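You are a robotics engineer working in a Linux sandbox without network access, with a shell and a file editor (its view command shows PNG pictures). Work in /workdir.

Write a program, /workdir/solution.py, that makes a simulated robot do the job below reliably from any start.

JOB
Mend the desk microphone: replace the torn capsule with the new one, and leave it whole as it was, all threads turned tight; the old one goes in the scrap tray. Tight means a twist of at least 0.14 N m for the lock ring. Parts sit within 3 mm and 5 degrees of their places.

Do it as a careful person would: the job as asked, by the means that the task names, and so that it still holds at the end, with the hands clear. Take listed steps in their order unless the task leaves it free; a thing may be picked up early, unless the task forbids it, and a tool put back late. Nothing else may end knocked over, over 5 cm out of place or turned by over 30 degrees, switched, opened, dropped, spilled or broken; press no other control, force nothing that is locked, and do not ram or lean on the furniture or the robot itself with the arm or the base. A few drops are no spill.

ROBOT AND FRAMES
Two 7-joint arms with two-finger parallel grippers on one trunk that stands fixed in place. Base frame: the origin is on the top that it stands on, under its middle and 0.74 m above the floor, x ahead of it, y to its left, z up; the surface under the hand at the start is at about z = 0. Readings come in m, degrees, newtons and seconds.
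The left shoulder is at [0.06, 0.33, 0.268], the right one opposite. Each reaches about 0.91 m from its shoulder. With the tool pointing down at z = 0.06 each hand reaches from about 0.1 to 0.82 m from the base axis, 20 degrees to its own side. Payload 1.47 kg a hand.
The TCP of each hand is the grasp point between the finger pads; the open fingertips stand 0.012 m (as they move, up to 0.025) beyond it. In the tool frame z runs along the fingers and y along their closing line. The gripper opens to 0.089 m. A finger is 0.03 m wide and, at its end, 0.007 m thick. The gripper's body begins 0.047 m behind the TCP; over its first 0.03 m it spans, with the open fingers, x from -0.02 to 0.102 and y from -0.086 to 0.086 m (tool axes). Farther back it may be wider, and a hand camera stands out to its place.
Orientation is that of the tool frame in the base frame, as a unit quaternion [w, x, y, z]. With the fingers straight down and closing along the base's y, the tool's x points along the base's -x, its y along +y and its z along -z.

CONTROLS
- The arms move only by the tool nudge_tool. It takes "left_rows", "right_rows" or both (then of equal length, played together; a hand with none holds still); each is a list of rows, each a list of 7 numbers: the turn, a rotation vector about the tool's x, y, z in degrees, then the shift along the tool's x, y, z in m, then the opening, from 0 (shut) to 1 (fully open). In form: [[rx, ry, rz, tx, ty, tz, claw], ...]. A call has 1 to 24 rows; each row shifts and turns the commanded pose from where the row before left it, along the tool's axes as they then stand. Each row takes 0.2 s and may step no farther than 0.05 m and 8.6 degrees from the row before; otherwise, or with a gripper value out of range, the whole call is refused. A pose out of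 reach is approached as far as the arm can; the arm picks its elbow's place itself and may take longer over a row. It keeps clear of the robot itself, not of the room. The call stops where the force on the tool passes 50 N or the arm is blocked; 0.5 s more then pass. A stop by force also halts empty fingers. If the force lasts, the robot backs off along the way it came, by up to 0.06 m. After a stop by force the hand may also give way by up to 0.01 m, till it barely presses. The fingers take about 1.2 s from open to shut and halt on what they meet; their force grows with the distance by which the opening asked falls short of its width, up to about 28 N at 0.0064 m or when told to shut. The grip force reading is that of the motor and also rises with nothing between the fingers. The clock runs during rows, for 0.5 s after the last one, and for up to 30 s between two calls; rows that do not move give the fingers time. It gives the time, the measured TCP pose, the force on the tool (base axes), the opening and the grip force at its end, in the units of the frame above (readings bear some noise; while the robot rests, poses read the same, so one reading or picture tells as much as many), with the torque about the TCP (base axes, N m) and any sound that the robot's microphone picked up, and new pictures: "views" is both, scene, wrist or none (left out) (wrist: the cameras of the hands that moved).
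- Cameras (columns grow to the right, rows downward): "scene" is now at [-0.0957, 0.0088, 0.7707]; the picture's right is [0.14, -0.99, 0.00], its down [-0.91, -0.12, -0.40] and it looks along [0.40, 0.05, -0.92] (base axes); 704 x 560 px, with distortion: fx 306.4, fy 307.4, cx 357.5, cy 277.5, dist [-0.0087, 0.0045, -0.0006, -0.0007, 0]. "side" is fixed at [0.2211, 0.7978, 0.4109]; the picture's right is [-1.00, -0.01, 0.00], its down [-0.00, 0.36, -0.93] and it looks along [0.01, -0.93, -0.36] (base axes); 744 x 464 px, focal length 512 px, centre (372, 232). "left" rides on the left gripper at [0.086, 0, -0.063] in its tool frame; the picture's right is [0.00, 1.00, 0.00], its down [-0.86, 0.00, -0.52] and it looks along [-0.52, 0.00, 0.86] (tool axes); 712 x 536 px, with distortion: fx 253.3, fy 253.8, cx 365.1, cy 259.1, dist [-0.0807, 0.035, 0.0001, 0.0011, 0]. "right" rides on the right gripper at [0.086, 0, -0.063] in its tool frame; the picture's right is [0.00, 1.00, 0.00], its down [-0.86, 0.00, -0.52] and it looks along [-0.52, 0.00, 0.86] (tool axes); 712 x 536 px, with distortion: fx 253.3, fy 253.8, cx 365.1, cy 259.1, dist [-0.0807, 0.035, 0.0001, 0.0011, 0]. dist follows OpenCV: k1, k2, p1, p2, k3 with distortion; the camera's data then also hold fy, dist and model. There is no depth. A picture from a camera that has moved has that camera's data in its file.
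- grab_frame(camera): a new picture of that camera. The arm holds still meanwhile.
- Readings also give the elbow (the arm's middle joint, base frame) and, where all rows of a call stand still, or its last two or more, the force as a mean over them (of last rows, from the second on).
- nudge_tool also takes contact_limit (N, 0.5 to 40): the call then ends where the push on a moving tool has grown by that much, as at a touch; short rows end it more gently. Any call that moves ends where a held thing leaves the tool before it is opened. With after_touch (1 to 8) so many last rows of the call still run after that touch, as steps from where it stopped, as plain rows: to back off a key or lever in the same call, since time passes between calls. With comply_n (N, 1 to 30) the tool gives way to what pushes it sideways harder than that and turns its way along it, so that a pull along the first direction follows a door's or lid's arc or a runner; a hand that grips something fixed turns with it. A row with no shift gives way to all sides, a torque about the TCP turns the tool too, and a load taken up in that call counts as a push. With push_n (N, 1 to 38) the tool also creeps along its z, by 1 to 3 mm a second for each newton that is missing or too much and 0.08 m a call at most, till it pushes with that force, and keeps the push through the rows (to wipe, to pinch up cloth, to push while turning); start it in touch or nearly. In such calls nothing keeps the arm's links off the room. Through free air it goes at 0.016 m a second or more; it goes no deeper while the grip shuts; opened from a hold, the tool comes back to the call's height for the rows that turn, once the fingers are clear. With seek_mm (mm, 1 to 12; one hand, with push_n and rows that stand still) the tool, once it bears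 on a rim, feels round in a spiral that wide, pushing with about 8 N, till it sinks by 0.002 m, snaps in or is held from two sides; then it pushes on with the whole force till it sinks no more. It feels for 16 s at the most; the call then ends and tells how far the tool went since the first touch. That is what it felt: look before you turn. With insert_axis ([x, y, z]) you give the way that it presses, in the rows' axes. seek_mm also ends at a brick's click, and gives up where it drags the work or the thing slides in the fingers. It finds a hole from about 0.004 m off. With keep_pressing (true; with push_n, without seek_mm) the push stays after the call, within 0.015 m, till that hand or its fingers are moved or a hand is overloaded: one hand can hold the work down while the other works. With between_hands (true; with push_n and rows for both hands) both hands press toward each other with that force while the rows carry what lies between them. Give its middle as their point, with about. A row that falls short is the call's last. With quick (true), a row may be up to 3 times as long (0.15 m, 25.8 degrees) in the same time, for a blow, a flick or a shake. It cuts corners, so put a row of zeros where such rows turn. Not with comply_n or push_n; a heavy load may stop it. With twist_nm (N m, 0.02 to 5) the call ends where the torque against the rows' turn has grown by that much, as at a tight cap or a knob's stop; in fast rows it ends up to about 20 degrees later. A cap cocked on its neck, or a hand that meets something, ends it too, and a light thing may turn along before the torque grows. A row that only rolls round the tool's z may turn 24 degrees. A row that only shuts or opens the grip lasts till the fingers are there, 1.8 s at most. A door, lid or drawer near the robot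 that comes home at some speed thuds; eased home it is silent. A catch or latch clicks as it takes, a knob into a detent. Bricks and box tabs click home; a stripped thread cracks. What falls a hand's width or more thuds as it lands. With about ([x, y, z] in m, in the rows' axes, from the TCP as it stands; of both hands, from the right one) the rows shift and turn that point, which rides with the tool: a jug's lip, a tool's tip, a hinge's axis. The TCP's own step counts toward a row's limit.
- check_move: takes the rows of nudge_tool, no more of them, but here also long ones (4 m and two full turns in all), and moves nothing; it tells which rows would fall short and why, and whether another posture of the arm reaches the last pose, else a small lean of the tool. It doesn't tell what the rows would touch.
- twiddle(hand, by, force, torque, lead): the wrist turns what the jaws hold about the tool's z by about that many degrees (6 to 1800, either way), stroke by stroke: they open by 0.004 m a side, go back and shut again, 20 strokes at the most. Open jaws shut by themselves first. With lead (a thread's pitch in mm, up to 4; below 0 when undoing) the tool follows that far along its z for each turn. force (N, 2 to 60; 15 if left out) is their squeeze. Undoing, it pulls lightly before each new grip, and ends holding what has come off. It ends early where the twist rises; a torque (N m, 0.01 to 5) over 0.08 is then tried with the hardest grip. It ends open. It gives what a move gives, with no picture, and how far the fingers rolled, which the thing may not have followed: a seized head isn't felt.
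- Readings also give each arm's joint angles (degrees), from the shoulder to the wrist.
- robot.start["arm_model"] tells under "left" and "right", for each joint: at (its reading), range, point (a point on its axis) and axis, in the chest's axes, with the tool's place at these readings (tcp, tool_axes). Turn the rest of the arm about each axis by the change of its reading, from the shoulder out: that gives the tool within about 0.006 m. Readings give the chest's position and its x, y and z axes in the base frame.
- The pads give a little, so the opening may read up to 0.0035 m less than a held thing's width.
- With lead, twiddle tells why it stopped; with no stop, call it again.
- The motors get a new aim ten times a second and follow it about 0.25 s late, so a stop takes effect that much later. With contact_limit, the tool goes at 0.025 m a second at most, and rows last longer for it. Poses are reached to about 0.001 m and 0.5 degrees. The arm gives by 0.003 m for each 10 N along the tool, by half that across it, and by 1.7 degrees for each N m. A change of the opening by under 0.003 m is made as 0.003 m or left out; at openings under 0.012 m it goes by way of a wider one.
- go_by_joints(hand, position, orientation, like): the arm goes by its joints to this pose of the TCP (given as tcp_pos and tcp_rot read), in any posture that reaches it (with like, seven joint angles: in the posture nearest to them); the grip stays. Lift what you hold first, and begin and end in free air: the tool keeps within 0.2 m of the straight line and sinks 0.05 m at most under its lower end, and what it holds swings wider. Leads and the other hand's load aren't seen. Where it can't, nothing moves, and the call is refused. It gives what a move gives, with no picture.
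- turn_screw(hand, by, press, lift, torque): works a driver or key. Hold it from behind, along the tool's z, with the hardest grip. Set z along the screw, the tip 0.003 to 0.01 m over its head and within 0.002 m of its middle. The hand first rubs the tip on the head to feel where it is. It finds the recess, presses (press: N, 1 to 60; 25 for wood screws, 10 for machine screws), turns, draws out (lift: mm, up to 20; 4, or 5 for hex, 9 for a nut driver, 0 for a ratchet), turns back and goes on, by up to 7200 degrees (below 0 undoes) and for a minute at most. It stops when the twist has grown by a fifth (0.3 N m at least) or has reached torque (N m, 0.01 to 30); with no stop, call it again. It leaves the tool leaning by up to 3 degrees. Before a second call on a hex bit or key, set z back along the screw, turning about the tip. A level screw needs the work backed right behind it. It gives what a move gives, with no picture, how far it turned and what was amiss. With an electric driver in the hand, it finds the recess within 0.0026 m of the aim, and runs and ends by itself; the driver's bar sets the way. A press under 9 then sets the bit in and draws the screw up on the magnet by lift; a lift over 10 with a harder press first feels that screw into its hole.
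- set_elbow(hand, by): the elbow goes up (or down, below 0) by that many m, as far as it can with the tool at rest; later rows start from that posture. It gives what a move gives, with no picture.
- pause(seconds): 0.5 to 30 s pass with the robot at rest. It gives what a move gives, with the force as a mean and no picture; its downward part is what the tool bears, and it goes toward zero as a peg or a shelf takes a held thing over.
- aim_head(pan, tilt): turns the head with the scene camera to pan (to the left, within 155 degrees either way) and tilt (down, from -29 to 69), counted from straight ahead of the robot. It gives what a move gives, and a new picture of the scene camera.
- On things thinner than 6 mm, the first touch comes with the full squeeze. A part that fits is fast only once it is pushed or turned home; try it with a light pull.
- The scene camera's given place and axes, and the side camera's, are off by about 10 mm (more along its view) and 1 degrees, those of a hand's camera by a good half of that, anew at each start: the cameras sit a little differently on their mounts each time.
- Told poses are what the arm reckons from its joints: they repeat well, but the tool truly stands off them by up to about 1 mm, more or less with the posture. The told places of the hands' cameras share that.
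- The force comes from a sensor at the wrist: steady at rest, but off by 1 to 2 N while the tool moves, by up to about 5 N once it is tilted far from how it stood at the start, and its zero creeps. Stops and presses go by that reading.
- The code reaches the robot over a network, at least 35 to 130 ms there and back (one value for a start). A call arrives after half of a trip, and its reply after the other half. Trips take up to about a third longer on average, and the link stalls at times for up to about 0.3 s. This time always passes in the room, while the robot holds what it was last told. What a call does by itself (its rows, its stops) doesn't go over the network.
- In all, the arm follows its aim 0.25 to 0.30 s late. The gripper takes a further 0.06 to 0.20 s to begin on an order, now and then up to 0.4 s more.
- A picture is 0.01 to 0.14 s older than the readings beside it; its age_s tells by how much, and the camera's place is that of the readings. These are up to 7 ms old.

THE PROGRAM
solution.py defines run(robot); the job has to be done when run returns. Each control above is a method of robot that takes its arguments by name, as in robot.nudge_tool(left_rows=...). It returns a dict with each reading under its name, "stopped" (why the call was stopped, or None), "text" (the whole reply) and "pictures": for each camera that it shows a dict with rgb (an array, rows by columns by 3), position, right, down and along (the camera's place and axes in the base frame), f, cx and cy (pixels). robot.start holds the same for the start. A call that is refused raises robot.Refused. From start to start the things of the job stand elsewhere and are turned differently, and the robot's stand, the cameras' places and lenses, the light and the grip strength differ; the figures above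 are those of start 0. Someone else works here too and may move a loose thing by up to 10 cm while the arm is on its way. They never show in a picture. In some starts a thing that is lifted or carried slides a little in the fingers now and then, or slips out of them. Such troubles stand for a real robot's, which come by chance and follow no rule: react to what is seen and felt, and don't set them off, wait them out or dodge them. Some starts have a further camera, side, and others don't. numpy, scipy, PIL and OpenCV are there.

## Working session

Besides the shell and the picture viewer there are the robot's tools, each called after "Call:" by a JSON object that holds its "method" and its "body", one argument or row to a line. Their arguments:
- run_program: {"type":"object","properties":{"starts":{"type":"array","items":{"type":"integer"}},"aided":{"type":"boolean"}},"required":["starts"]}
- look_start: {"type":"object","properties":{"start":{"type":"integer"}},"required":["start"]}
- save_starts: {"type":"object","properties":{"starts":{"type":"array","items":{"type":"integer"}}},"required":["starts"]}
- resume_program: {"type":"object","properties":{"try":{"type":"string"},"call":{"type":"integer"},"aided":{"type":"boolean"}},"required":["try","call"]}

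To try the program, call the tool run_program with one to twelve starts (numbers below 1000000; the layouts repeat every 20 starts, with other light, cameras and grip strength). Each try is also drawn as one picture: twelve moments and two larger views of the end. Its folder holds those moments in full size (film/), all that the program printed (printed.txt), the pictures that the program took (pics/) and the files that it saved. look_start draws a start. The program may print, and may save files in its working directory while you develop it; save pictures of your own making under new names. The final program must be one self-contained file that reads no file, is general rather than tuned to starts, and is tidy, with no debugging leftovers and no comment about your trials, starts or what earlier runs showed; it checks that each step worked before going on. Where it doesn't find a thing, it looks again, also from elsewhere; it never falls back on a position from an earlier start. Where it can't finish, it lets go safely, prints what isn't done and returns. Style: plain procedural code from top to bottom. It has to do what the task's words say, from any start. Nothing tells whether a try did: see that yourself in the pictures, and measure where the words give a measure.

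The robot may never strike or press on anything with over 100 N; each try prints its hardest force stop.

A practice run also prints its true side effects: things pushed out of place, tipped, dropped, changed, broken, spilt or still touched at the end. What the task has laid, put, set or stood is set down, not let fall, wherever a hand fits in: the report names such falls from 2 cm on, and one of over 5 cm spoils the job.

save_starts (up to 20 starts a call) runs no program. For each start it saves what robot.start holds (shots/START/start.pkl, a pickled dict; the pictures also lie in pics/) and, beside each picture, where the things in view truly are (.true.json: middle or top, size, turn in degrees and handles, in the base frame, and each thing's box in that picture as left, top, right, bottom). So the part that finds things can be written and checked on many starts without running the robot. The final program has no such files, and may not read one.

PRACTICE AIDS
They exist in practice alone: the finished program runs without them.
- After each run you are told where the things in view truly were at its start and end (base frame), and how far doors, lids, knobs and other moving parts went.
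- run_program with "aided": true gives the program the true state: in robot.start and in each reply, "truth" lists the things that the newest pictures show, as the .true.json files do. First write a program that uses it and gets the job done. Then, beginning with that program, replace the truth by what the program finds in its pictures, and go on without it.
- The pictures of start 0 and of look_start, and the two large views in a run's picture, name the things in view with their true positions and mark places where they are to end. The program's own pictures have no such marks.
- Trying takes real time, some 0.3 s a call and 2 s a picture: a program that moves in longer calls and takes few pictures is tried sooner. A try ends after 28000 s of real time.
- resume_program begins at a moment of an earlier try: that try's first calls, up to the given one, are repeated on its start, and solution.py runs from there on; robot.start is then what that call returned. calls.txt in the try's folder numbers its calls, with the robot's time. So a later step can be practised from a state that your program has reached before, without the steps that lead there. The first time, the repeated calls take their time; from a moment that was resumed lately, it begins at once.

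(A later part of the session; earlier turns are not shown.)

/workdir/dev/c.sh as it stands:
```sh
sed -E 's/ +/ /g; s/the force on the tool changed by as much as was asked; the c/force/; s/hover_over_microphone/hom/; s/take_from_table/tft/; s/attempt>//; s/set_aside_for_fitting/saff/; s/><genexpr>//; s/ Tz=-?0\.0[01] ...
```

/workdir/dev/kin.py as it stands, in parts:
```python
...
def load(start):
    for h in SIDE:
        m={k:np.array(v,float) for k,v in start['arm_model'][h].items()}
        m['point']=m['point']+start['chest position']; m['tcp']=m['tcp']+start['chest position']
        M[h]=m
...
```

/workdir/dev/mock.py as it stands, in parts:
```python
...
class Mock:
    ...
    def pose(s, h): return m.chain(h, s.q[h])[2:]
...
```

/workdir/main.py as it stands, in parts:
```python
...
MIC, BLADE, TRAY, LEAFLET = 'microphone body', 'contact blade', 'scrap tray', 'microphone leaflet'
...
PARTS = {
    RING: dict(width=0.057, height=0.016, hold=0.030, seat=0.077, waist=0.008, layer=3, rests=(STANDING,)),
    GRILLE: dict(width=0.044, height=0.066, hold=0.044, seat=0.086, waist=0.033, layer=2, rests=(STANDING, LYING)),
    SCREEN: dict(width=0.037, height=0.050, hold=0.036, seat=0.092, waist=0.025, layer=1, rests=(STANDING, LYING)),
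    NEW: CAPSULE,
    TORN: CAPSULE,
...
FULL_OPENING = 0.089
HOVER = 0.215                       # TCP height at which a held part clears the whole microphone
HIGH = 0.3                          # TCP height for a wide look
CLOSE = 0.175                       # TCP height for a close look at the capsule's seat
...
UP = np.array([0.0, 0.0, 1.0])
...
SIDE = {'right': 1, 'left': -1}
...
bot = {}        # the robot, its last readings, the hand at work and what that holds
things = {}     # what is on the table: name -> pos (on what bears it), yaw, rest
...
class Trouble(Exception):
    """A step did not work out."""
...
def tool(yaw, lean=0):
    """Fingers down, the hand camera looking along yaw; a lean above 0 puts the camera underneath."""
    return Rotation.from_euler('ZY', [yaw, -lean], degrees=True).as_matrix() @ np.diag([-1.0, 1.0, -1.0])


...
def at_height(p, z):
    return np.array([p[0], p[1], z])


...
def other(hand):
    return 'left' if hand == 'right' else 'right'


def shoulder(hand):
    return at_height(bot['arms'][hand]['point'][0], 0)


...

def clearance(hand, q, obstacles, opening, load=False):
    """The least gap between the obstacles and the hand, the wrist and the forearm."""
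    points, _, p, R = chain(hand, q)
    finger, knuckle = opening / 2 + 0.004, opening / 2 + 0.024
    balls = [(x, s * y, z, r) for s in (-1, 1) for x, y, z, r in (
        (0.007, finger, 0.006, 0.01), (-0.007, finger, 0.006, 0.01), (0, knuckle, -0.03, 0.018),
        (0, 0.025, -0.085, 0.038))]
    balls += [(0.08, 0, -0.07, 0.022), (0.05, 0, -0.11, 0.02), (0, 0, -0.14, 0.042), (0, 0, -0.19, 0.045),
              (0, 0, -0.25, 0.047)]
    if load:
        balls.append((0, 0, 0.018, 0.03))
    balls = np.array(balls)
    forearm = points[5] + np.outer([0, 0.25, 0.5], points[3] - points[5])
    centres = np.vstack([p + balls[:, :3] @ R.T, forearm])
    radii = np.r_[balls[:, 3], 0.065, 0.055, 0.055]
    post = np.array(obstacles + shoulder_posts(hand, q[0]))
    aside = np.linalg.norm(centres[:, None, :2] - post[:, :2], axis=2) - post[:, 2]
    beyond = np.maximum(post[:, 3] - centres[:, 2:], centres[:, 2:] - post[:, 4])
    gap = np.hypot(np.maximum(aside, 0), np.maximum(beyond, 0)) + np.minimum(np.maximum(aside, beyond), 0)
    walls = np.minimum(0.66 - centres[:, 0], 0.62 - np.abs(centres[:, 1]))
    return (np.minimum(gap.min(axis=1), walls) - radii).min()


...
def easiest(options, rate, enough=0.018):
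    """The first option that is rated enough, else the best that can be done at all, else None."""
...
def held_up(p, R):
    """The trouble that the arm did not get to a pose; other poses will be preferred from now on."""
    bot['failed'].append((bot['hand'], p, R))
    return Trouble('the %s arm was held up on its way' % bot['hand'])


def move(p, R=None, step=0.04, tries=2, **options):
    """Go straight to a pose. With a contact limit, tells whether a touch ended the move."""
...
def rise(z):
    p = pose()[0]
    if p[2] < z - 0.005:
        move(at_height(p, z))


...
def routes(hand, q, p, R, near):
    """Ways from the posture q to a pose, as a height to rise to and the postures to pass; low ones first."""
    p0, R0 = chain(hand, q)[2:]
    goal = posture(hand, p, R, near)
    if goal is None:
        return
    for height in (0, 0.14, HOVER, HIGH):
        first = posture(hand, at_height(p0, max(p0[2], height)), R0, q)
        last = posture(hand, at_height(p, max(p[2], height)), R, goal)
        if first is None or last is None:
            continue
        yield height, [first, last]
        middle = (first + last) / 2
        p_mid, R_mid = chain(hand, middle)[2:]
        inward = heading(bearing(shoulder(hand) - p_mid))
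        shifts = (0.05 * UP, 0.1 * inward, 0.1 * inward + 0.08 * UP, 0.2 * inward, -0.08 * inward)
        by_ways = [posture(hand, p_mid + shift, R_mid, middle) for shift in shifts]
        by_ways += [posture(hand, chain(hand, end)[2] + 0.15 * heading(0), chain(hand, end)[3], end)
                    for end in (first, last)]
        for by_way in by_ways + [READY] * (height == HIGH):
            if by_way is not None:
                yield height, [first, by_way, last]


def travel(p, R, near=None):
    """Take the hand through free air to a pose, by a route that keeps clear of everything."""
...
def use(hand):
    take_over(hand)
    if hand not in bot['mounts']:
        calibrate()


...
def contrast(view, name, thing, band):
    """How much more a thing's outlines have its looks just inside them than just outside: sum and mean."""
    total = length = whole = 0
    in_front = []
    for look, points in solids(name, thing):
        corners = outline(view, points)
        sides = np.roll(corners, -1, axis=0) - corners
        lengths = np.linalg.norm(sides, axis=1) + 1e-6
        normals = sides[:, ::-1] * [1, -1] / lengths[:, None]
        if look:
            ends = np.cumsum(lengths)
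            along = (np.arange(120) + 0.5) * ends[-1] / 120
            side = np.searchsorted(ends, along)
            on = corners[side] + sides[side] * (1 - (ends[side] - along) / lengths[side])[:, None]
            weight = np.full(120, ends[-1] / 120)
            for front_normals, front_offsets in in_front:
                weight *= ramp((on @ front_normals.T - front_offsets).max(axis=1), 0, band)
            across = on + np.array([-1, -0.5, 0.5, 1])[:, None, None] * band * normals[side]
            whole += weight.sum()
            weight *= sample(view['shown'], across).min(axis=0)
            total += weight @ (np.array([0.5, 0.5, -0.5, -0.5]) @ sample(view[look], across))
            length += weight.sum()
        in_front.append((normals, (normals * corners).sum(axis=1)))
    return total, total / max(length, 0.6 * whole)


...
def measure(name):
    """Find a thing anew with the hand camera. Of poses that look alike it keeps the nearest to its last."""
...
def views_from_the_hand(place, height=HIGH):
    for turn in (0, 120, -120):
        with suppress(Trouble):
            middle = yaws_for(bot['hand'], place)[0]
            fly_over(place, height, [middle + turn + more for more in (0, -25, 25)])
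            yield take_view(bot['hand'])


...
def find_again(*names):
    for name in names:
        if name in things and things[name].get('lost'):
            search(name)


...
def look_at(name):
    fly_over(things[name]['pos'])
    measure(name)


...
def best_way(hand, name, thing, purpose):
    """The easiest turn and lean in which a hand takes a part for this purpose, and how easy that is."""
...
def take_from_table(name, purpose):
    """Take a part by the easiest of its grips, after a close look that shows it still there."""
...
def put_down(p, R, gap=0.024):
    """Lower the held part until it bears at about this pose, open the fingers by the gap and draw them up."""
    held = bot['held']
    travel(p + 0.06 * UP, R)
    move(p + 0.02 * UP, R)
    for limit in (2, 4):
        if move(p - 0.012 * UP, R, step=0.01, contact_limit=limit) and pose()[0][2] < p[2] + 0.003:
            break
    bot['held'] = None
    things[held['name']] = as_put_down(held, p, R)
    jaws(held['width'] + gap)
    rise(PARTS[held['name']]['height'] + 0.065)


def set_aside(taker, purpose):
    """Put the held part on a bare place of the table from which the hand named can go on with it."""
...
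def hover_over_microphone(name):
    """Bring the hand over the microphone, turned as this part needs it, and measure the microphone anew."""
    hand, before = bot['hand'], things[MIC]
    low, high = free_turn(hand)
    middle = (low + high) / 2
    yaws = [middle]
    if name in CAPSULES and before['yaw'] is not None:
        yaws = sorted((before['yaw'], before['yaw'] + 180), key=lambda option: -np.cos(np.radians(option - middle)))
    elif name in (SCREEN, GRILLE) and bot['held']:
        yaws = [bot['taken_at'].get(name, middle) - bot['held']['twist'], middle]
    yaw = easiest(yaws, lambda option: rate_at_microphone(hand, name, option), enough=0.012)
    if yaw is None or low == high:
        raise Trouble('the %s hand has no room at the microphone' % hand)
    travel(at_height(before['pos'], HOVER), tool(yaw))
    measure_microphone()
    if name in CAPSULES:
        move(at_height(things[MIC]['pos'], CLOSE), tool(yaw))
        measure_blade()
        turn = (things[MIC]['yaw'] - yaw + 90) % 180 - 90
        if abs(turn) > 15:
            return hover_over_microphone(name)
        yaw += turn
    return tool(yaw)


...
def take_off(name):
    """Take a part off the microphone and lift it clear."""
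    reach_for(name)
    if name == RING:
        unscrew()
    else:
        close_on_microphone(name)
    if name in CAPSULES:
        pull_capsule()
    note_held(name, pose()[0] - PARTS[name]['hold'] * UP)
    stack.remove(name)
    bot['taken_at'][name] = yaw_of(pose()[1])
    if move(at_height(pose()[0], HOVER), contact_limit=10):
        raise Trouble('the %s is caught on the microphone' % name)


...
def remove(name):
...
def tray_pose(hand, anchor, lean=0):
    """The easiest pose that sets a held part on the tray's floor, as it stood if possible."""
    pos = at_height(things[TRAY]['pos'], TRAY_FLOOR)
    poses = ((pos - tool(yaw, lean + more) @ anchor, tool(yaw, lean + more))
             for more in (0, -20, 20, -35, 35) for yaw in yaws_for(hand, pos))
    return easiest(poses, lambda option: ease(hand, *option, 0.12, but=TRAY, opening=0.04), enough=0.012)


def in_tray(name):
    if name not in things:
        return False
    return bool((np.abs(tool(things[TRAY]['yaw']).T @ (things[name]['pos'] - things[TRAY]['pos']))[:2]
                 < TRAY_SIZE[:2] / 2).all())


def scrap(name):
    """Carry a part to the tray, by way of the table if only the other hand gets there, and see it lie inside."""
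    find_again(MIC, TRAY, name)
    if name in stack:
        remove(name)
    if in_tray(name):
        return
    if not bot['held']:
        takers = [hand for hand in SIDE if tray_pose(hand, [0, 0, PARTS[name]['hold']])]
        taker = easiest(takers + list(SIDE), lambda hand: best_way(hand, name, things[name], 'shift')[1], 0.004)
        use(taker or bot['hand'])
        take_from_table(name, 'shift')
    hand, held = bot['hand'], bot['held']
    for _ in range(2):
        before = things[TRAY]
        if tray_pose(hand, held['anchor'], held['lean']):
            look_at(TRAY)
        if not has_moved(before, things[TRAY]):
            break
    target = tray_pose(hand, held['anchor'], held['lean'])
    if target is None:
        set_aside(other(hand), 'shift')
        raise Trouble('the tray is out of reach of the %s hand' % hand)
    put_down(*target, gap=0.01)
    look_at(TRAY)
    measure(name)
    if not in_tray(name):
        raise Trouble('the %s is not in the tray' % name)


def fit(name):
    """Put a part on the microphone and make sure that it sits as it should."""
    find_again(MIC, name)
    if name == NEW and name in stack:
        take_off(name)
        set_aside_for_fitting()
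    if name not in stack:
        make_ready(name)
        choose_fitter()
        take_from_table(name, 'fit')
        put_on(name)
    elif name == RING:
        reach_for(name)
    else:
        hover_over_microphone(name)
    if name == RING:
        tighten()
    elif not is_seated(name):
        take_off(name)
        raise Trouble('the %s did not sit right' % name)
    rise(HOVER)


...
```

```bash
cd /workdir; awk '/take_off>pull_capsule/{f=1} f' runs/043_start188/log.txt | sed -n 3,12p | bash dev/c.sh 220 | sed 's/it found no way there; nothing moved//';  echo; awk '/take_off>pull_capsule/{f=1} f' runs/043_start188/log.txt | grep -B7 -m3 "held up" | tail -16| bash dev/c.sh 220 | sed 's/it found no way there; nothing moved//' | cut -c1-150
```

```text
191 [299] r look_at>fly_over>travel>swing p=[0.1102 0.0589 0.2285] y=-46 Tz=0.02 op=0.0119 
192 [302] r look_at>fly_over>travel>swing p=[0.2045 0.3192 0.2141] y=47 op=0.0119 
 SEEN scrap tray err 4.4 2.2 yaw -0.0 score 0.74 truth [0.225, 0.43, 0.013] tilt 0
 HELD torn capsule centre in tool [ 1.1 -0.4 18.1] tilt 0 yaw-hand 1
Could not put the torn capsule in the scrap tray yet: the right arm was held up on its way.
194 [304] r set_aside>put_down>travel>swing p=[0.3205 0.1196 0.2148] y=-20 F=[0.2, 0.2, -1.0] Tz=0.02 op=0.0119 
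195 [306] r set_aside>put_down>travel>move p=[0.3187 0.1207 0.0967] y=-20 op=0.0119 
196 [306] r draw_back>set_aside>put_down>move p=[0.3199 0.1205 0.0571] y=-20 op=0.0119 
197 [308] r draw_back>set_aside>put_down>move contact_limit=2 p=[0.3202 0.1198 0.037 ] y=-20 Tz=0.02 op=0.0119 STOP force 
198 [310] r draw_back>set_aside>put_down>jaws p=[0.3202 0.1199 0.0369] y=-20 op=0.036 

209 [325] r fly_over>travel>swing>swing p=[0.2837 0.2361 0.3163] y=-91 Tz=0.02 op=0.0119 
210 REFUSED go_by_joints scrap>look_at>fly_over>travel>swing>swing  from [ 66.6 28.9 2.4 63.4 -0.3 87.8 -20. ] to [77.5 50. -0. 31. 0. 99. 60. ]
211 [327] r travel>swing>swing>swing p=[0.2495 0.282 0.311 ] y=-127 op=0.0119 
212 REFUSED go_by_joints scrap>look_at>fly_over>travel>swing>swing>swing  from [73.4 39.9 -1.6 46.4 1.6 93.8 19.2] to [77.5 50. -0. 31. 0. 99. 60. ]
213 [328] r swing>swing>swing>swing p=[0.2265 0.3002 0.3055] y=-145 F=[0.3, 0.4, -2.0] Tz=0.02 op=0.0119 
214 REFUSED go_by_joints scrap>look_at>fly_over>travel>swing>swing>swing>swing  from [76.5 45.3 -3.7 38.2 2.9 96.7 38.8] to [77.5 50. -0. 31. 0. 99. 6
Could not put the torn capsule in the scrap tray yet: the right arm was held up on its way.
--
229 REFUSED go_by_joints scrap>look_at>fly_over>travel>swing  from [ 54.7 8.1 5.7 95.1 -0.9 77.1 -100.3] to [ 77.5 50. -0. 30.9 0. 99. 120. ]
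230 [358] r fly_over>travel>swing>swing p=[0.285 0.2356 0.317 ] y=-121 op=0.0119 
231 REFUSED go_by_joints scrap>look_at>fly_over>travel>swing>swing  from [65.8 28.9 3.4 63.3 -0.8 87.8 9.9] to [ 77.5 50. -0. 30.9 0. 99. 120. ]
232 [360] r travel>swing>swing>swing p=[0.2497 0.282 0.3127] y=-172 Tz=0.02 op=0.0119 
233 REFUSED go_by_joints scrap>look_at>fly_over>travel>swing>swing>swing  from [71.9 39.5 1.3 46.9 -0.1 93.4 64.9] to [ 77.5 50. -0. 30.9 0. 99. 120. 
234 [361] r swing>swing>swing>swing p=[0.2276 0.3003 0.307 ] y=163 op=0.0119 
235 REFUSED go_by_joints scrap>look_at>fly_over>travel>swing>swing>swing>swing  from [75.7 45.9 -2. 37. 2. 97.3 91.7] to [ 77.5 50. -0. 30.9 0. 99. 12
Could not put the torn capsule in the scrap tray yet: the right arm was held up on its way.
```

```bash
cd /workdir; cp main.py dev/main_v6.py; python3 - <<'E'
s=open('main.py').read()
def rep(a,b,n=1):
    global s
    assert s.count(a)==n,(a,s.count(a))
    s=s.replace(a,b)
rep('''HOVER = 0.215                       # TCP height at which a held part clears the whole microphone
''','''HOVER = 0.215                       # TCP height for a look from over the microphone
CARRY = 0.24                        # TCP height at which a held part clears it, even if it has slid down
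''')
rep('''        balls.append((0, 0, 0.018, 0.03))
''','''        balls += [(0, 0, 0.018, 0.03), (0, 0, PARTS[load['name']]['hold'], 0.025)]
''')
rep("def clearance(hand, q, obstacles, opening, load=False):","def clearance(hand, q, obstacles, opening, load=None):")
rep("the hand, the wrist and the forearm.","the hand with its load, the wrist and the forearm.")
rep("for height in (0, 0.14, HOVER, HIGH):","for height in (0, 0.14, HOVER, CARRY, HIGH):")
rep("total / max(length, 0.6 * whole)","total / max(length, 0.6 * whole, 1)")
rep("    travel(at_height(before['pos'], HOVER), tool(yaw))\n","    travel(at_height(before['pos'], CARRY if bot['held'] else HOVER), tool(yaw))\n")
rep("move(at_height(pose()[0], HOVER), contact_limit=10)","move(at_height(pose()[0], CARRY), contact_limit=10)")
rep('''    with suppress(Trouble):
        rise(HOVER)''','''    with suppress(Trouble):
        rise(CARRY)''')
rep("    move(p + 0.02 * UP, R)\n    for limit","    move(p + 0.035 * UP, R)\n    for limit")
i=s.index('def scrap(name):'); j=s.index('def fit(name):')
s=s[:i]+'''def tray_hand(name):
    """The hand that is to put a part in the tray: the one at work, unless it is far off or was held up there."""
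    pos = things[TRAY]['pos']

    def drawbacks(hand):
        hold_ups = sum(who == hand and np.linalg.norm((p - pos)[:2]) < 0.2 for who, p, _ in bot['failed'])
        return (tray_pose(hand, [0, 0, PARTS[name]['hold']]) is None, hold_ups,
                np.linalg.norm(pos - shoulder(hand)) > 0.76, hand != bot['hand'])

    return min(SIDE, key=drawbacks)


def take_with(hand, name):
    """Get a part into this hand, by way of the other hand and the table if need be."""
    if not bot['held']:
        use(easiest((hand, other(hand)), lambda taker: best_way(taker, name, things[name], 'shift')[1], 0.004) or hand)
        take_from_table(name, 'shift')
    if bot['hand'] != hand:
        set_aside(hand, 'shift')
        use(hand)
        take_from_table(name, 'shift')


def scrap(name):
    """Set a part down in the tray and see that it lies inside."""
    find_again(MIC, TRAY, name)
    if name in stack:
        remove(name)
    if in_tray(name):
        return
    take_with(tray_hand(name), name)
    look_at(TRAY)
    target = tray_pose(bot['hand'], bot['held']['anchor'], bot['held']['lean'])
    if target is None:
        raise held_up(things[TRAY]['pos'], pose()[1])
    put_down(*target, gap=0.01)
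    look_at(TRAY)
    measure(name)
    if not in_tray(name):
        raise Trouble('the %s is not in the tray' % name)


'''+s[j:]
open('main.py','w').write(s)
E
for i in 0 7 8 12 14 4; do echo $i; done | xargs -P 2 -n 1 python3 dev/mock.py 2>&1 | paste - - | sort -n; grep "scrap" /tmp/mock8.txt | bash dev/c.sh 110 | cut -d' ' -f1,3-9
```

```text
0 The microphone is mended.	END calls 271 clock 405 cpu 7
4 The microphone is mended.	END calls 275 clock 410 cpu 6
7 The microphone is mended.	END calls 277 clock 413 cpu 6
8 The microphone is mended.	END calls 378 clock 528 cpu 9
12 The microphone is mended.	END calls 423 clock 559 cpu 9
14 The microphone is mended.	END calls 263 clock 398 cpu 7
 scrap tray ([0.225, 0.43, 0.013], 'yaw', -90.0,
199 l scrap>take_with>use camera=left p=[0.074 0.1639 0.2999] y=-25
201 l scrap>take_with>use camera=left p=[0.074 0.1639 0.2149] y=-25
204 l scrap>take_with>use camera=left p=[0.074 0.1639 0.2149] y=95
206 l scrap>take_with>use camera=left p=[0.074 0.1639 0.2999] y=95
209 l scrap>take_with>use camera=left p=[0.074 0.1639 0.2999] y=-145
211 l scrap>take_with>use camera=left p=[0.074 0.1639 0.2149] y=-145
212 l scrap>take_with>tft>jaws p=[0.074 0.1639 0.2149] y=-145 F=[0,
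214 l scrap>take_with>tft camera=left p=[0.2898 0.0603 0.1031] y=109
215 l scrap>take_with>tft>move p=[0.29 0.06 0.075] y=114 F=[0,
216 l scrap>take_with>tft>move contact_limit=4 p=[0.29 0.06 0.037] y=114
218 l scrap>take_with>tft>move p=[0.29 0.06 0.087] y=114 F=[0,
220 l scrap>look_at camera=left p=[0.225 0.43 0.215] y=-149
 scrap tray ([0.225, 0.43, 0.013], 'yaw', -90.0,
221 l scrap>put_down>travel>swing p=[0.2358 0.4366 0.14 ] y=-149
222 l scrap>put_down>travel>move p=[0.2358 0.4366 0.0978] y=-149 F=[0,
223 l scrap>put_down>move p=[0.2358 0.4366 0.0728] y=-149 F=[0,
224 l scrap>put_down>move contact_limit=2 p=[0.2358 0.4366 0.0348] y=-149
225 l scrap>put_down>jaws p=[0.2358 0.4366 0.0348] y=-149 F=[0,
226 l scrap>put_down>rise>move p=[0.2358 0.4366 0.103 ] y=-149
228 l scrap>look_at camera=left p=[0.225 0.43 0.215] y=-149
 scrap tray ([0.225, 0.43, 0.013], 'yaw', -90.0,
229 l scrap camera=left p=[0.225 0.43 0.215] y=-149
```

```bash
cd /workdir && ls && cat solution.py && wc -l main.py
```

```text
__pycache__
dev
main.py
my
pics
runs
shots
solution.py
start0
import sys; sys.path.insert(0,'/workdir/dev'); import wrap
wrap.watch(); wrap.LINES = 4; run = wrap.run
1450 main.py
```

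```bash
cd /workdir && sed -n 1,520p main.py
```

```text
"""Mend the desk microphone: take it apart, scrap the torn capsule, fit the new one, close it again."""
from contextlib import suppress

import cv2
import numpy as np
from scipy.optimize import least_squares
from scipy.spatial.transform import Rotation

RING, GRILLE, SCREEN = 'lock ring', 'mesh grille', 'pop screen'
NEW, TORN = 'new capsule', 'torn capsule'
MIC, BLADE, TRAY, LEAFLET = 'microphone body', 'contact blade', 'scrap tray', 'microphone leaflet'

# How a part rests: how far its axis is tipped toward its yaw, and how far it is spun about that axis.
STANDING, LYING, ON_EDGE, UPSIDE_DOWN = (0, 0), (90, 90), (80, 0), (180, 0)

# Sizes in m. hold: the TCP over the part's foot in a grip from above. seat: the foot's height on the
# microphone. waist: how far from its foot a tipped part is taken; its pos lies under that point.
# layer: how many parts go onto the microphone before it. rests: those that a picture tells apart.
CAPSULE = dict(width=0.028, height=0.038, hold=0.037, seat=0.098, waist=0.024, layer=0,
               rests=(STANDING, LYING, ON_EDGE))
PARTS = {
    RING: dict(width=0.057, height=0.016, hold=0.030, seat=0.077, waist=0.008, layer=3, rests=(STANDING,)),
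    GRILLE: dict(width=0.044, height=0.066, hold=0.044, seat=0.086, waist=0.033, layer=2, rests=(STANDING, LYING)),
    SCREEN: dict(width=0.037, height=0.050, hold=0.036, seat=0.092, waist=0.025, layer=1, rests=(STANDING, LYING)),
    NEW: CAPSULE,
    TORN: CAPSULE,
}
CAPSULES = (NEW, TORN)
CAPSULE_THICKNESS = 0.012
TRAY_SIZE, TRAY_FLOOR = np.array([0.12, 0.09, 0.025]), 0.003
BASE_TOP = 0.015                    # of the microphone's domed base, half way out
PITCH = 0.001
THREAD_LENGTH = 0.003
TIGHT = 0.21                        # N m, half as much again as the job asks for
FULL_OPENING = 0.089
HOVER = 0.215                       # TCP height for a look from over the microphone
CARRY = 0.24                        # TCP height at which a held part clears it, even if it has slid down
HIGH = 0.3                          # TCP height for a wide look
CLOSE = 0.175                       # TCP height for a close look at the capsule's seat
LEAN_TO_STAND_UP = -55              # a part taken at this lean can be given a quarter turn
UP = np.array([0.0, 0.0, 1.0])
WORK_MIDDLE, WORK_REACH = np.array([0.28, 0, 0]), np.array([0.38, 0.55])    # where things are looked for
SIDE = {'right': 1, 'left': -1}
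READY = np.array([25.0, -15, 0, 64, 0, 131, 0])     # joint angles: the hand high up, the table in plain view
IDLE = np.array([70.0, -10, 0, 45, 0, 70, 0])       # joint angles: out of the other arm's way

bot = {}        # the robot, its last readings, the hand at work and what that holds
things = {}     # what is on the table: name -> pos (on what bears it), yaw, rest
stack = []      # the parts that are on the microphone, the innermost first


class Trouble(Exception):
    """A step did not work out."""


def lost(name, why):
    """The trouble that a thing is not where it was taken to be; it will be searched for."""
    things[name]['lost'] = True
    bot['missed'].setdefault(name, []).append(things[name]['pos'])
    return Trouble(why)


def thing_at(pos, yaw=0, rest=STANDING):
    return dict(pos=pos, yaw=yaw, rest=rest)


def is_tipped(thing):
    return thing['rest'] in (LYING, ON_EDGE)


def is_round(name, thing):
    return name in (MIC, RING, GRILLE, SCREEN) and not is_tipped(thing)


def top_of(name, thing):
    return thing['pos'][2] + PARTS[name]['width' if is_tipped(thing) else 'height']


def upright_width(name):
    """What the fingers meet when they hold a part as it is fitted."""
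    return CAPSULE_THICKNESS if name in CAPSULES else PARTS[name]['width']


# ---------------------------------------------------------------- geometry

def heading(yaw):
    return np.array([np.cos(np.radians(yaw)), np.sin(np.radians(yaw)), 0.0])


def bearing(vector):
    return np.degrees(np.arctan2(vector[1], vector[0]))


def tool(yaw, lean=0):
    """Fingers down, the hand camera looking along yaw; a lean above 0 puts the camera underneath."""
    return Rotation.from_euler('ZY', [yaw, -lean], degrees=True).as_matrix() @ np.diag([-1.0, 1.0, -1.0])


def yaw_of(R):
    return bearing(np.cross(R[:, 1], UP))


def at_height(p, z):
    return np.array([p[0], p[1], z])


def fingertip(opening):
    """How far the fingertips stand beyond the TCP."""
    return np.sqrt(0.055 ** 2 - (opening / 2 - 0.009) ** 2) - 0.030


def other(hand):
    return 'left' if hand == 'right' else 'right'


def shoulder(hand):
    return at_height(bot['arms'][hand]['point'][0], 0)


def chain(hand, q):
    """Points on the joints' axes, those axes, and the tool's pose, for the joint angles q."""
    arm = bot['arms'][hand]
    turns = Rotation.from_rotvec(arm['axis'] * (q - arm['at'])[:, None], degrees=True).as_matrix()
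    R, shift, points, axes = np.eye(3), np.zeros(3), [], []
    for turn, axis, point in zip(turns, arm['axis'], arm['point']):
        points.append(R @ point + shift)
        axes.append(R @ axis)
        shift = shift + R @ (point - turn @ point)
        R = R @ turn
    return np.array(points), np.array(axes), R @ arm['tcp'] + shift, R @ arm['tool_axes'].T


def posture(hand, p, R, q=None):
    """Joint angles for a tool pose, near q or else with the elbow up; None if out of reach."""
    if q is None:
        way = bearing(p - shoulder(hand))
        roll = (way - yaw_of(R)) % 360 - 180
        q = np.array([SIDE[hand] * way, 0, 0, 120, 0, 60, SIDE[hand] * roll])
    low, high = bot['arms'][hand]['range'].T
    willing = np.array([1, 1, 0.03, 1, 1, 1, 1])
    for _ in range(20):
        points, axes, p_now, R_now = chain(hand, q)
        error = np.r_[p - p_now, 0.2 * Rotation.from_matrix(R @ R_now.T).as_rotvec()]
        if np.linalg.norm(error) < 0.0005:
            return q
        J = np.vstack([np.cross(axes, p_now - points).T, 0.2 * axes.T]) * willing
        step = willing * np.degrees(J.T @ np.linalg.solve(J @ J.T + 1e-4 * np.eye(6), error))
        q = np.clip(q + step / max(1, np.abs(step).max() / 30), low + 3, high - 3)
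    return None


# ---------------------------------------------------------------- what is in the way

def shoulder_posts(hand, turn):
    """An arm's column and the housing on its inner side, with the margin that the robot keeps from itself."""
    base = shoulder(hand)
    bulge = base + 0.07 * heading(SIDE[hand] * (turn + 90))
    return [(*base[:2], 0.08, 0, 0.35), (*bulge[:2], 0.07, 0.19, 0.37)]


def thing_posts(name):
    """A thing as upright cylinders: x, y, radius, bottom, top."""
    thing = things[name]
    pos = thing['pos']
    if name == MIC:
        return [(*pos[:2], 0.066, 0, 0.012), (*pos[:2], 0.029, 0, 0.152)]
    along, across = heading(thing['yaw']), heading(thing['yaw'] + 90)
    if name == TRAY:
        return [(*(pos + a * along + b * across)[:2], 0.028, 0, 0.025)
                for a in (-0.04, 0, 0.04) for b in (-0.025, 0.025)]
    if name == LEAFLET:
        return [(*(pos + a * along + b * across)[:2], 0.03, 0, min(0.27, 1.73 * b + 0.03))
                for a in np.linspace(-0.19, 0.19, 11) for b in (0.025, 0.06, 0.095, 0.13, 0.165)]
    part = PARTS[name]
    radius = np.hypot(part['width'] / 2, part['waist'] * is_tipped(thing))
    return [(*pos[:2], radius, 0, top_of(name, thing))]


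def posts(hand, but=None):
    """All that a hand has to keep clear of: the mast, the resting arm and the things on the table."""
    found = [(0, 0, 0.04, 0, 0.12), (-0.025, 0, 0.035, 0, 0.2), (-0.05, 0, 0.035, 0, 0.35), (-0.09, 0, 0.05, 0, 0.9)]
    found += shoulder_posts(other(hand), IDLE[0]) + [(*shoulder(other(hand))[:2], 0.085, 0.35, 0.62)]
    for name in things:
        if name != but:
            found += thing_posts(name)
    return found


def clearance(hand, q, obstacles, opening, load=None):
    """The least gap between the obstacles and the hand with its load, the wrist and the forearm."""
    points, _, p, R = chain(hand, q)
    finger, knuckle = opening / 2 + 0.004, opening / 2 + 0.024
    balls = [(x, s * y, z, r) for s in (-1, 1) for x, y, z, r in (
        (0.007, finger, 0.006, 0.01), (-0.007, finger, 0.006, 0.01), (0, knuckle, -0.03, 0.018),
        (0, 0.025, -0.085, 0.038))]
    balls += [(0.08, 0, -0.07, 0.022), (0.05, 0, -0.11, 0.02), (0, 0, -0.14, 0.042), (0, 0, -0.19, 0.045),
              (0, 0, -0.25, 0.047)]
    if load:
        balls += [(0, 0, 0.018, 0.03), (0, 0, PARTS[load['name']]['hold'], 0.025)]
    balls = np.array(balls)
    forearm = points[5] + np.outer([0, 0.25, 0.5], points[3] - points[5])
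    centres = np.vstack([p + balls[:, :3] @ R.T, forearm])
    radii = np.r_[balls[:, 3], 0.065, 0.055, 0.055]
    post = np.array(obstacles + shoulder_posts(hand, q[0]))
    aside = np.linalg.norm(centres[:, None, :2] - post[:, :2], axis=2) - post[:, 2]
    beyond = np.maximum(post[:, 3] - centres[:, 2:], centres[:, 2:] - post[:, 4])
    gap = np.hypot(np.maximum(aside, 0), np.maximum(beyond, 0)) + np.minimum(np.maximum(aside, beyond), 0)
    walls = np.minimum(0.66 - centres[:, 0], 0.62 - np.abs(centres[:, 1]))
    return (np.minimum(gap.min(axis=1), walls) - radii).min()


def has_failed(hand, p, R, within=0.02):
    """Whether a hand was held up before on its way to about this pose, within so much of its height."""
    return any(who == hand and (np.abs(p - p_bad) < [0.04, 0.04, within]).all() and np.trace(R.T @ R_bad) > 2.5
               for who, p_bad, R_bad in bot['failed'])


def ease(hand, p, R, top, but=None, opening=0.07):
    """How freely a hand comes straight down from top to a pose: up to 0.03, below 0 if it can't."""
    obstacles = posts(hand, but)
    low, high = bot['arms'][hand]['range'].T
    q, worst = None, 0.002 if has_failed(hand, p, R, 0.1) else 0.03
    for z in np.linspace(top, p[2], 3):
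        q = posture(hand, at_height(p, z), R, q)
        if q is None:
            return -1
        slack = min((q - low).min(), (high - q).min(), abs(q[5]) - 6, q[3] - 30)
        worst = min(worst, clearance(hand, q, obstacles, opening), 0.002 * (slack - 3))
        if worst < 0:
            break
    return worst


def easiest(options, rate, enough=0.018):
    """The first option that is rated enough, else the best that can be done at all, else None."""
    best, best_rating = None, 0
    for option in options:
        rating = rate(option)
        if rating >= enough:
            return option
        if rating > best_rating:
            best, best_rating = option, rating
    return best


def yaws_for(hand, p, step=30):
    """Yaws of a hand over p, those first that leave its wrist the most play."""
    middle = bearing(p - shoulder(hand)) + 180
    return [middle + turn for turn in sorted(range(-150, 151, step), key=abs)]


def bare_spots(hand, near, but=None):
    """Places on the table with room around them, in the hand's good reach, the nearest first."""
    spots = np.array([(x, y, 0) for x in np.arange(0.08, 0.56, 0.03) for y in np.arange(-0.27, 0.28, 0.03)])
    post = np.array([post for post in posts(hand, but) + shoulder_posts(hand, 0) if post[3] < 0.1])
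    room = (np.linalg.norm(spots[:, None, :2] - post[:, :2], axis=2) - post[:, 2]).min(axis=1)
    reach = np.linalg.norm(spots - shoulder(hand), axis=1)
    room = np.minimum(room, np.linalg.norm(spots - shoulder(other(hand)), axis=1) - 0.15)
    cost = np.linalg.norm(spots - near, axis=1) + 10 * np.maximum(0, 0.07 - room) + np.maximum(0, 0.2 - spots[:, 0])
    return [spots[i] for i in np.argsort(cost) if room[i] > 0.045 and 0.26 < reach[i] < 0.62]


# ---------------------------------------------------------------- moving

def reading(name):
    return np.array(bot['reply'][bot['hand'] + '_' + name], float)


def pose():
    w, x, y, z = reading('tcp_rot')
    return reading('tcp_pos'), Rotation.from_quat([x, y, z, w]).as_matrix()


def may_be_on_microphone(name, place):
    """Whether a part that was last over this place can have fallen onto its seat."""
    return name in PARTS and PARTS[name]['layer'] == len(stack) and np.linalg.norm(place - things[MIC]['pos']) < 0.02


def check_hold():
    """Notice when the held part is gone. A capsule may merely have turned in the fingers."""
    held, gone = bot['held'], 'left the tool' in str(bot['reply']['stopped'])
    if not held or not gone and reading('opening') > held['width'] - 0.004:
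        return
    if held['name'] in CAPSULES:
        bot['reply'] = bot['robot'].pause(seconds=1.5)
        held['width'] = float(reading('opening'))
        if held['width'] > 0.004:
            return
    name, below = held['name'], at_height(pose()[0], 0)
    bot['held'] = None
    bot['fallen'].add(name)
    if may_be_on_microphone(name, below):
        stack.append(name)
    else:
        things[name] = dict(thing_at(below), lost=True)
    raise Trouble('the %s slipped out of the fingers' % name)


def act(control, **arguments):
    """Call a control and keep its readings."""
    reply = bot['reply'] = getattr(bot['robot'], control)(**arguments)
    bot['snapped'] |= 'snap' in reply['text'].partition('heard:')[2]
    check_hold()
    return reply


def nudge(rows, **options):
    """Play rows (turn and shift) with the present grip; tells why they were stopped, if they were."""
    rows = [[*map(float, row), bot['claw'][bot['hand']]] for row in rows]
    for first in range(0, len(rows), 24):
        stopped = act('nudge_tool', **{bot['hand'] + '_rows': rows[first:first + 24]}, **options)['stopped']
        if stopped:
            return stopped
    return None


def stay(rows, **options):
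    return nudge([[0] * 6] * rows, **options)


def held_up(p, R):
    """The trouble that the arm did not get to a pose; other poses will be preferred from now on."""
    bot['failed'].append((bot['hand'], p, R))
    return Trouble('the %s arm was held up on its way' % bot['hand'])


def move(p, R=None, step=0.04, tries=2, **options):
    """Go straight to a pose. With a contact limit, tells whether a touch ended the move."""
    p0, R0 = pose()
    R = R0 if R is None else R
    turn = Rotation.from_matrix(R0.T @ R).as_rotvec(degrees=True)
    count = int(max(np.linalg.norm(p - p0) / step, np.linalg.norm(turn) / 8)) + 1
    turned = R0 @ Rotation.from_rotvec(np.outer(np.arange(count), turn) / count, degrees=True).as_matrix()
    stopped = nudge([[*turn / count, *R_row.T @ (p - p0) / count] for R_row in turned], **options)
    if stopped and options:
        return True
    if not stopped and np.linalg.norm(pose()[0] - p) < 0.004:
        return False
    if stopped or tries == 1:
        raise held_up(p, R)
    return move(p, R, step, tries - 1, **options)


def rise(z):
    p = pose()[0]
    if p[2] < z - 0.005:
        move(at_height(p, z))


def roll(degrees, lead=0.0, step=20, **options):
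    count = int(np.ceil(abs(degrees) / step))
    return nudge([[0, 0, degrees / count, 0, 0, lead * degrees / 360 / count]] * count, **options)


def jaws(opening, **options):
    """Open or shut the fingers; gives the opening that they come to."""
    bot['claw'][bot['hand']] = float(min(1.0, opening / FULL_OPENING))
    stay(1, **options)
    return float(reading('opening'))


def swing(q, halvings=3):
    """Go by the joints to the posture q, in shorter hops if need be. Tells whether the arm found a way."""
    p, R = chain(bot['hand'], q)[2:]
    x, y, z, w = Rotation.from_matrix(R).as_quat()
    try:
        act('go_by_joints', hand=bot['hand'], position=p.tolist(), orientation=[w, x, y, z], like=q.tolist())
    except bot['robot'].Refused:
        return halvings > 0 and swing((reading('joint angles') + q) / 2, halvings - 1) and swing(q, halvings - 1)
    return np.linalg.norm(pose()[0] - p) < 0.01


def routes(hand, q, p, R, near):
    """Ways from the posture q to a pose, as a height to rise to and the postures to pass; low ones first."""
    p0, R0 = chain(hand, q)[2:]
    goal = posture(hand, p, R, near)
    if goal is None:
        return
    for height in (0, 0.14, HOVER, CARRY, HIGH):
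        first = posture(hand, at_height(p0, max(p0[2], height)), R0, q)
        last = posture(hand, at_height(p, max(p[2], height)), R, goal)
        if first is None or last is None:
            continue
        yield height, [first, last]
        middle = (first + last) / 2
        p_mid, R_mid = chain(hand, middle)[2:]
        inward = heading(bearing(shoulder(hand) - p_mid))
        shifts = (0.05 * UP, 0.1 * inward, 0.1 * inward + 0.08 * UP, 0.2 * inward, -0.08 * inward)
        by_ways = [posture(hand, p_mid + shift, R_mid, middle) for shift in shifts]
        by_ways += [posture(hand, chain(hand, end)[2] + 0.15 * heading(0), chain(hand, end)[3], end)
                    for end in (first, last)]
        for by_way in by_ways + [READY] * (height == HIGH):
            if by_way is not None:
                yield height, [first, by_way, last]


def travel(p, R, near=None):
    """Take the hand through free air to a pose, by a route that keeps clear of everything."""
    hand = bot['hand']
    obstacles, opening = posts(hand) + [(0, 0, 2, -1, 0)], float(reading('opening'))

    def rate(route):
        stops = route[1]
        gap = min(clearance(hand, a + (b - a) * part, obstacles, opening, bot['held'])
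                  for a, b in zip(stops, stops[1:]) for part in np.linspace(0, 1, 13))
        failures = sum(has_failed(hand, *chain(hand, stop)[2:]) for stop in stops)
        return (gap - least) / 10 ** failures

    q = reading('joint angles')
    least = min(0, clearance(hand, q, obstacles, opening, bot['held'])) - 0.004
    route = easiest(routes(hand, q, p, R, near), rate, enough=0.014 - least)
    if route is None:
        raise held_up(p, R)
    rise(route[0])
    for stop in route[1][1:]:
        if not swing(stop):
            raise held_up(*chain(hand, stop)[2:])
    if route[0] > p[2]:
        move(p, R)


def raise_arm(hand, q=READY):
    """Raise an arm over its own shoulder."""
    bot['hand'] = hand
    if pose()[0][2] < 0.55:
        travel(*chain(hand, READY)[2:], READY)
    if np.abs(reading('joint angles') - q).max() > 10 and not swing(q):
        raise Trouble('the %s arm cannot be raised' % hand)


def take_over(hand):
    """Put a hand to work; the other one rests with its shoulder housing turned away from the table."""
    if bot['working'] != hand:
        raise_arm(other(hand))
        raise_arm(hand)
        raise_arm(other(hand), IDLE)
    bot['hand'] = bot['working'] = hand


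def use(hand):
    take_over(hand)
    if hand not in bot['mounts']:
        calibrate()


# ---------------------------------------------------------------- seeing

def cylinder(radius, bottom, top, count=40):
    return np.array([radius * heading(yaw) + z * UP for yaw in np.arange(count) * 360 / count for z in (bottom, top)])


def box(x, y, z):
    return np.array([(a, b, c) for a in x for b in y for c in z])


def shapes():
    """Each thing, upright and along x, as convex solids with their looks; earlier solids hide later ones.
    Some parts show other sides when they rest otherwise."""
    disc = cylinder(0.0133, -0.0055, 0.0055, 24)[:, [0, 2, 1]] + 0.024 * UP
    block = box((-0.01, 0.01), (-0.006, 0.006), (0, 0.0105))
    sheet = np.vstack([box((-0.21, 0.21), (0,), (0,)), box((-0.21, 0.21), (0.153,), (0.265,))])
    return {MIC: [(None, cylinder(0.031, 0.02, 0.152, 12)), ('dark', cylinder(0.0657, 0, 0.009, 90))],
            TRAY: [('red', box(*np.outer(TRAY_SIZE[:2] / 2, (-1, 1)), (0, TRAY_SIZE[2])))],
            LEAFLET: [('pale', sheet)],
            RING: [('steel', cylinder(0.0285, 0, 0.016))],
            GRILLE: [('mesh', cylinder(0.02, 0.061, 0.062)), (None, cylinder(0.023, 0, 0.06))],
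            (GRILLE, LYING): [('wires', cylinder(0.022, 0.003, 0.063))],
            SCREEN: [('orange', cylinder(0.0185, 0.002, 0.05))],
            NEW: [('gold', disc), (None, block)],
            (NEW, LYING): [('pale', block[block[:, 1] > 0]), ('gold', disc)],
            (NEW, ON_EDGE): [('pale', block[block[:, 0] < 0]), ('gold', disc)],
            TORN: [('olive', disc), ('olive', block)],
            BLADE: [('gold', box((-0.005, 0.005), (-0.0015, 0.0015), (0, 0.008)))]}


SHAPES = shapes()
CLEAR_ENOUGH = {MIC: 0.13, TRAY: 0.25, LEAFLET: 0.25, RING: 0.15, GRILLE: 0.1, SCREEN: 0.25, NEW: 0.2, TORN: 0.2}
CLEAR_GRILLE_TOP = 0.22             # only a standing grille shows its lattice top so clearly


def frame(name, thing):
    """How a thing is turned as it rests, and where its foot is."""
    turn = Rotation.from_euler('ZYZ', [thing['yaw'] or 0, *thing['rest']], degrees=True).as_matrix()
    if thing['rest'] == STANDING:
        return turn, thing['pos']
    lowest = min((points @ turn[2]).min() for _, points in SHAPES[name])
    return turn, thing['pos'] - at_height(turn[:, 2] * PARTS[name]['waist'], lowest)


def solids(name, thing):
    turn, foot = frame(name, thing)
    return [(look, points @ turn.T + foot) for look, points in SHAPES.get((name, thing['rest']), SHAPES[name])]


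def hand_solids():
    """The fingers and the body of the hand at work, and what it holds."""
    p, R = pose()
    gap = reading('opening') / 2 - 0.005
    parts = [box((-0.02, 0.02), (side * gap, side * (gap + 0.03)), (-0.04, 0.027)) for side in (-1, 1)]
    parts.append(box((-0.03, 0.03), (-0.1, 0.1), (-0.045, -0.015)))
    if bot['held']:
        parts.append(cylinder(PARTS[bot['held']['name']]['width'] / 2, 0, bot['held']['anchor'][2] + 0.002))
    return [p + part @ R.T for part in parts]


def robot_solids():
    """The mast and the arms' columns."""
    mast = [cylinder(0.045, 0, 0.05), box((-0.04, 0.035), (-0.022, 0.022), (0, 0.19))]
    return mast + [shoulder(hand) + cylinder(0.055, 0, 0.27) for hand in SIDE]


def upper_arm_solids():
    joints = [chain(hand, np.array(bot['reply'][hand + '_joint angles']))[0] for hand in SIDE]
    return [np.vstack([points[i] + cylinder(0.06, -0.04, 0.04) for i in (1, 3)]) for points in joints]


def project(view, points):
    seen = (points - view['position']) @ view['axes'].T
    return seen[..., :2] / np.maximum(seen[..., 2:], 0.01) * view['f'] + view['centre']
```

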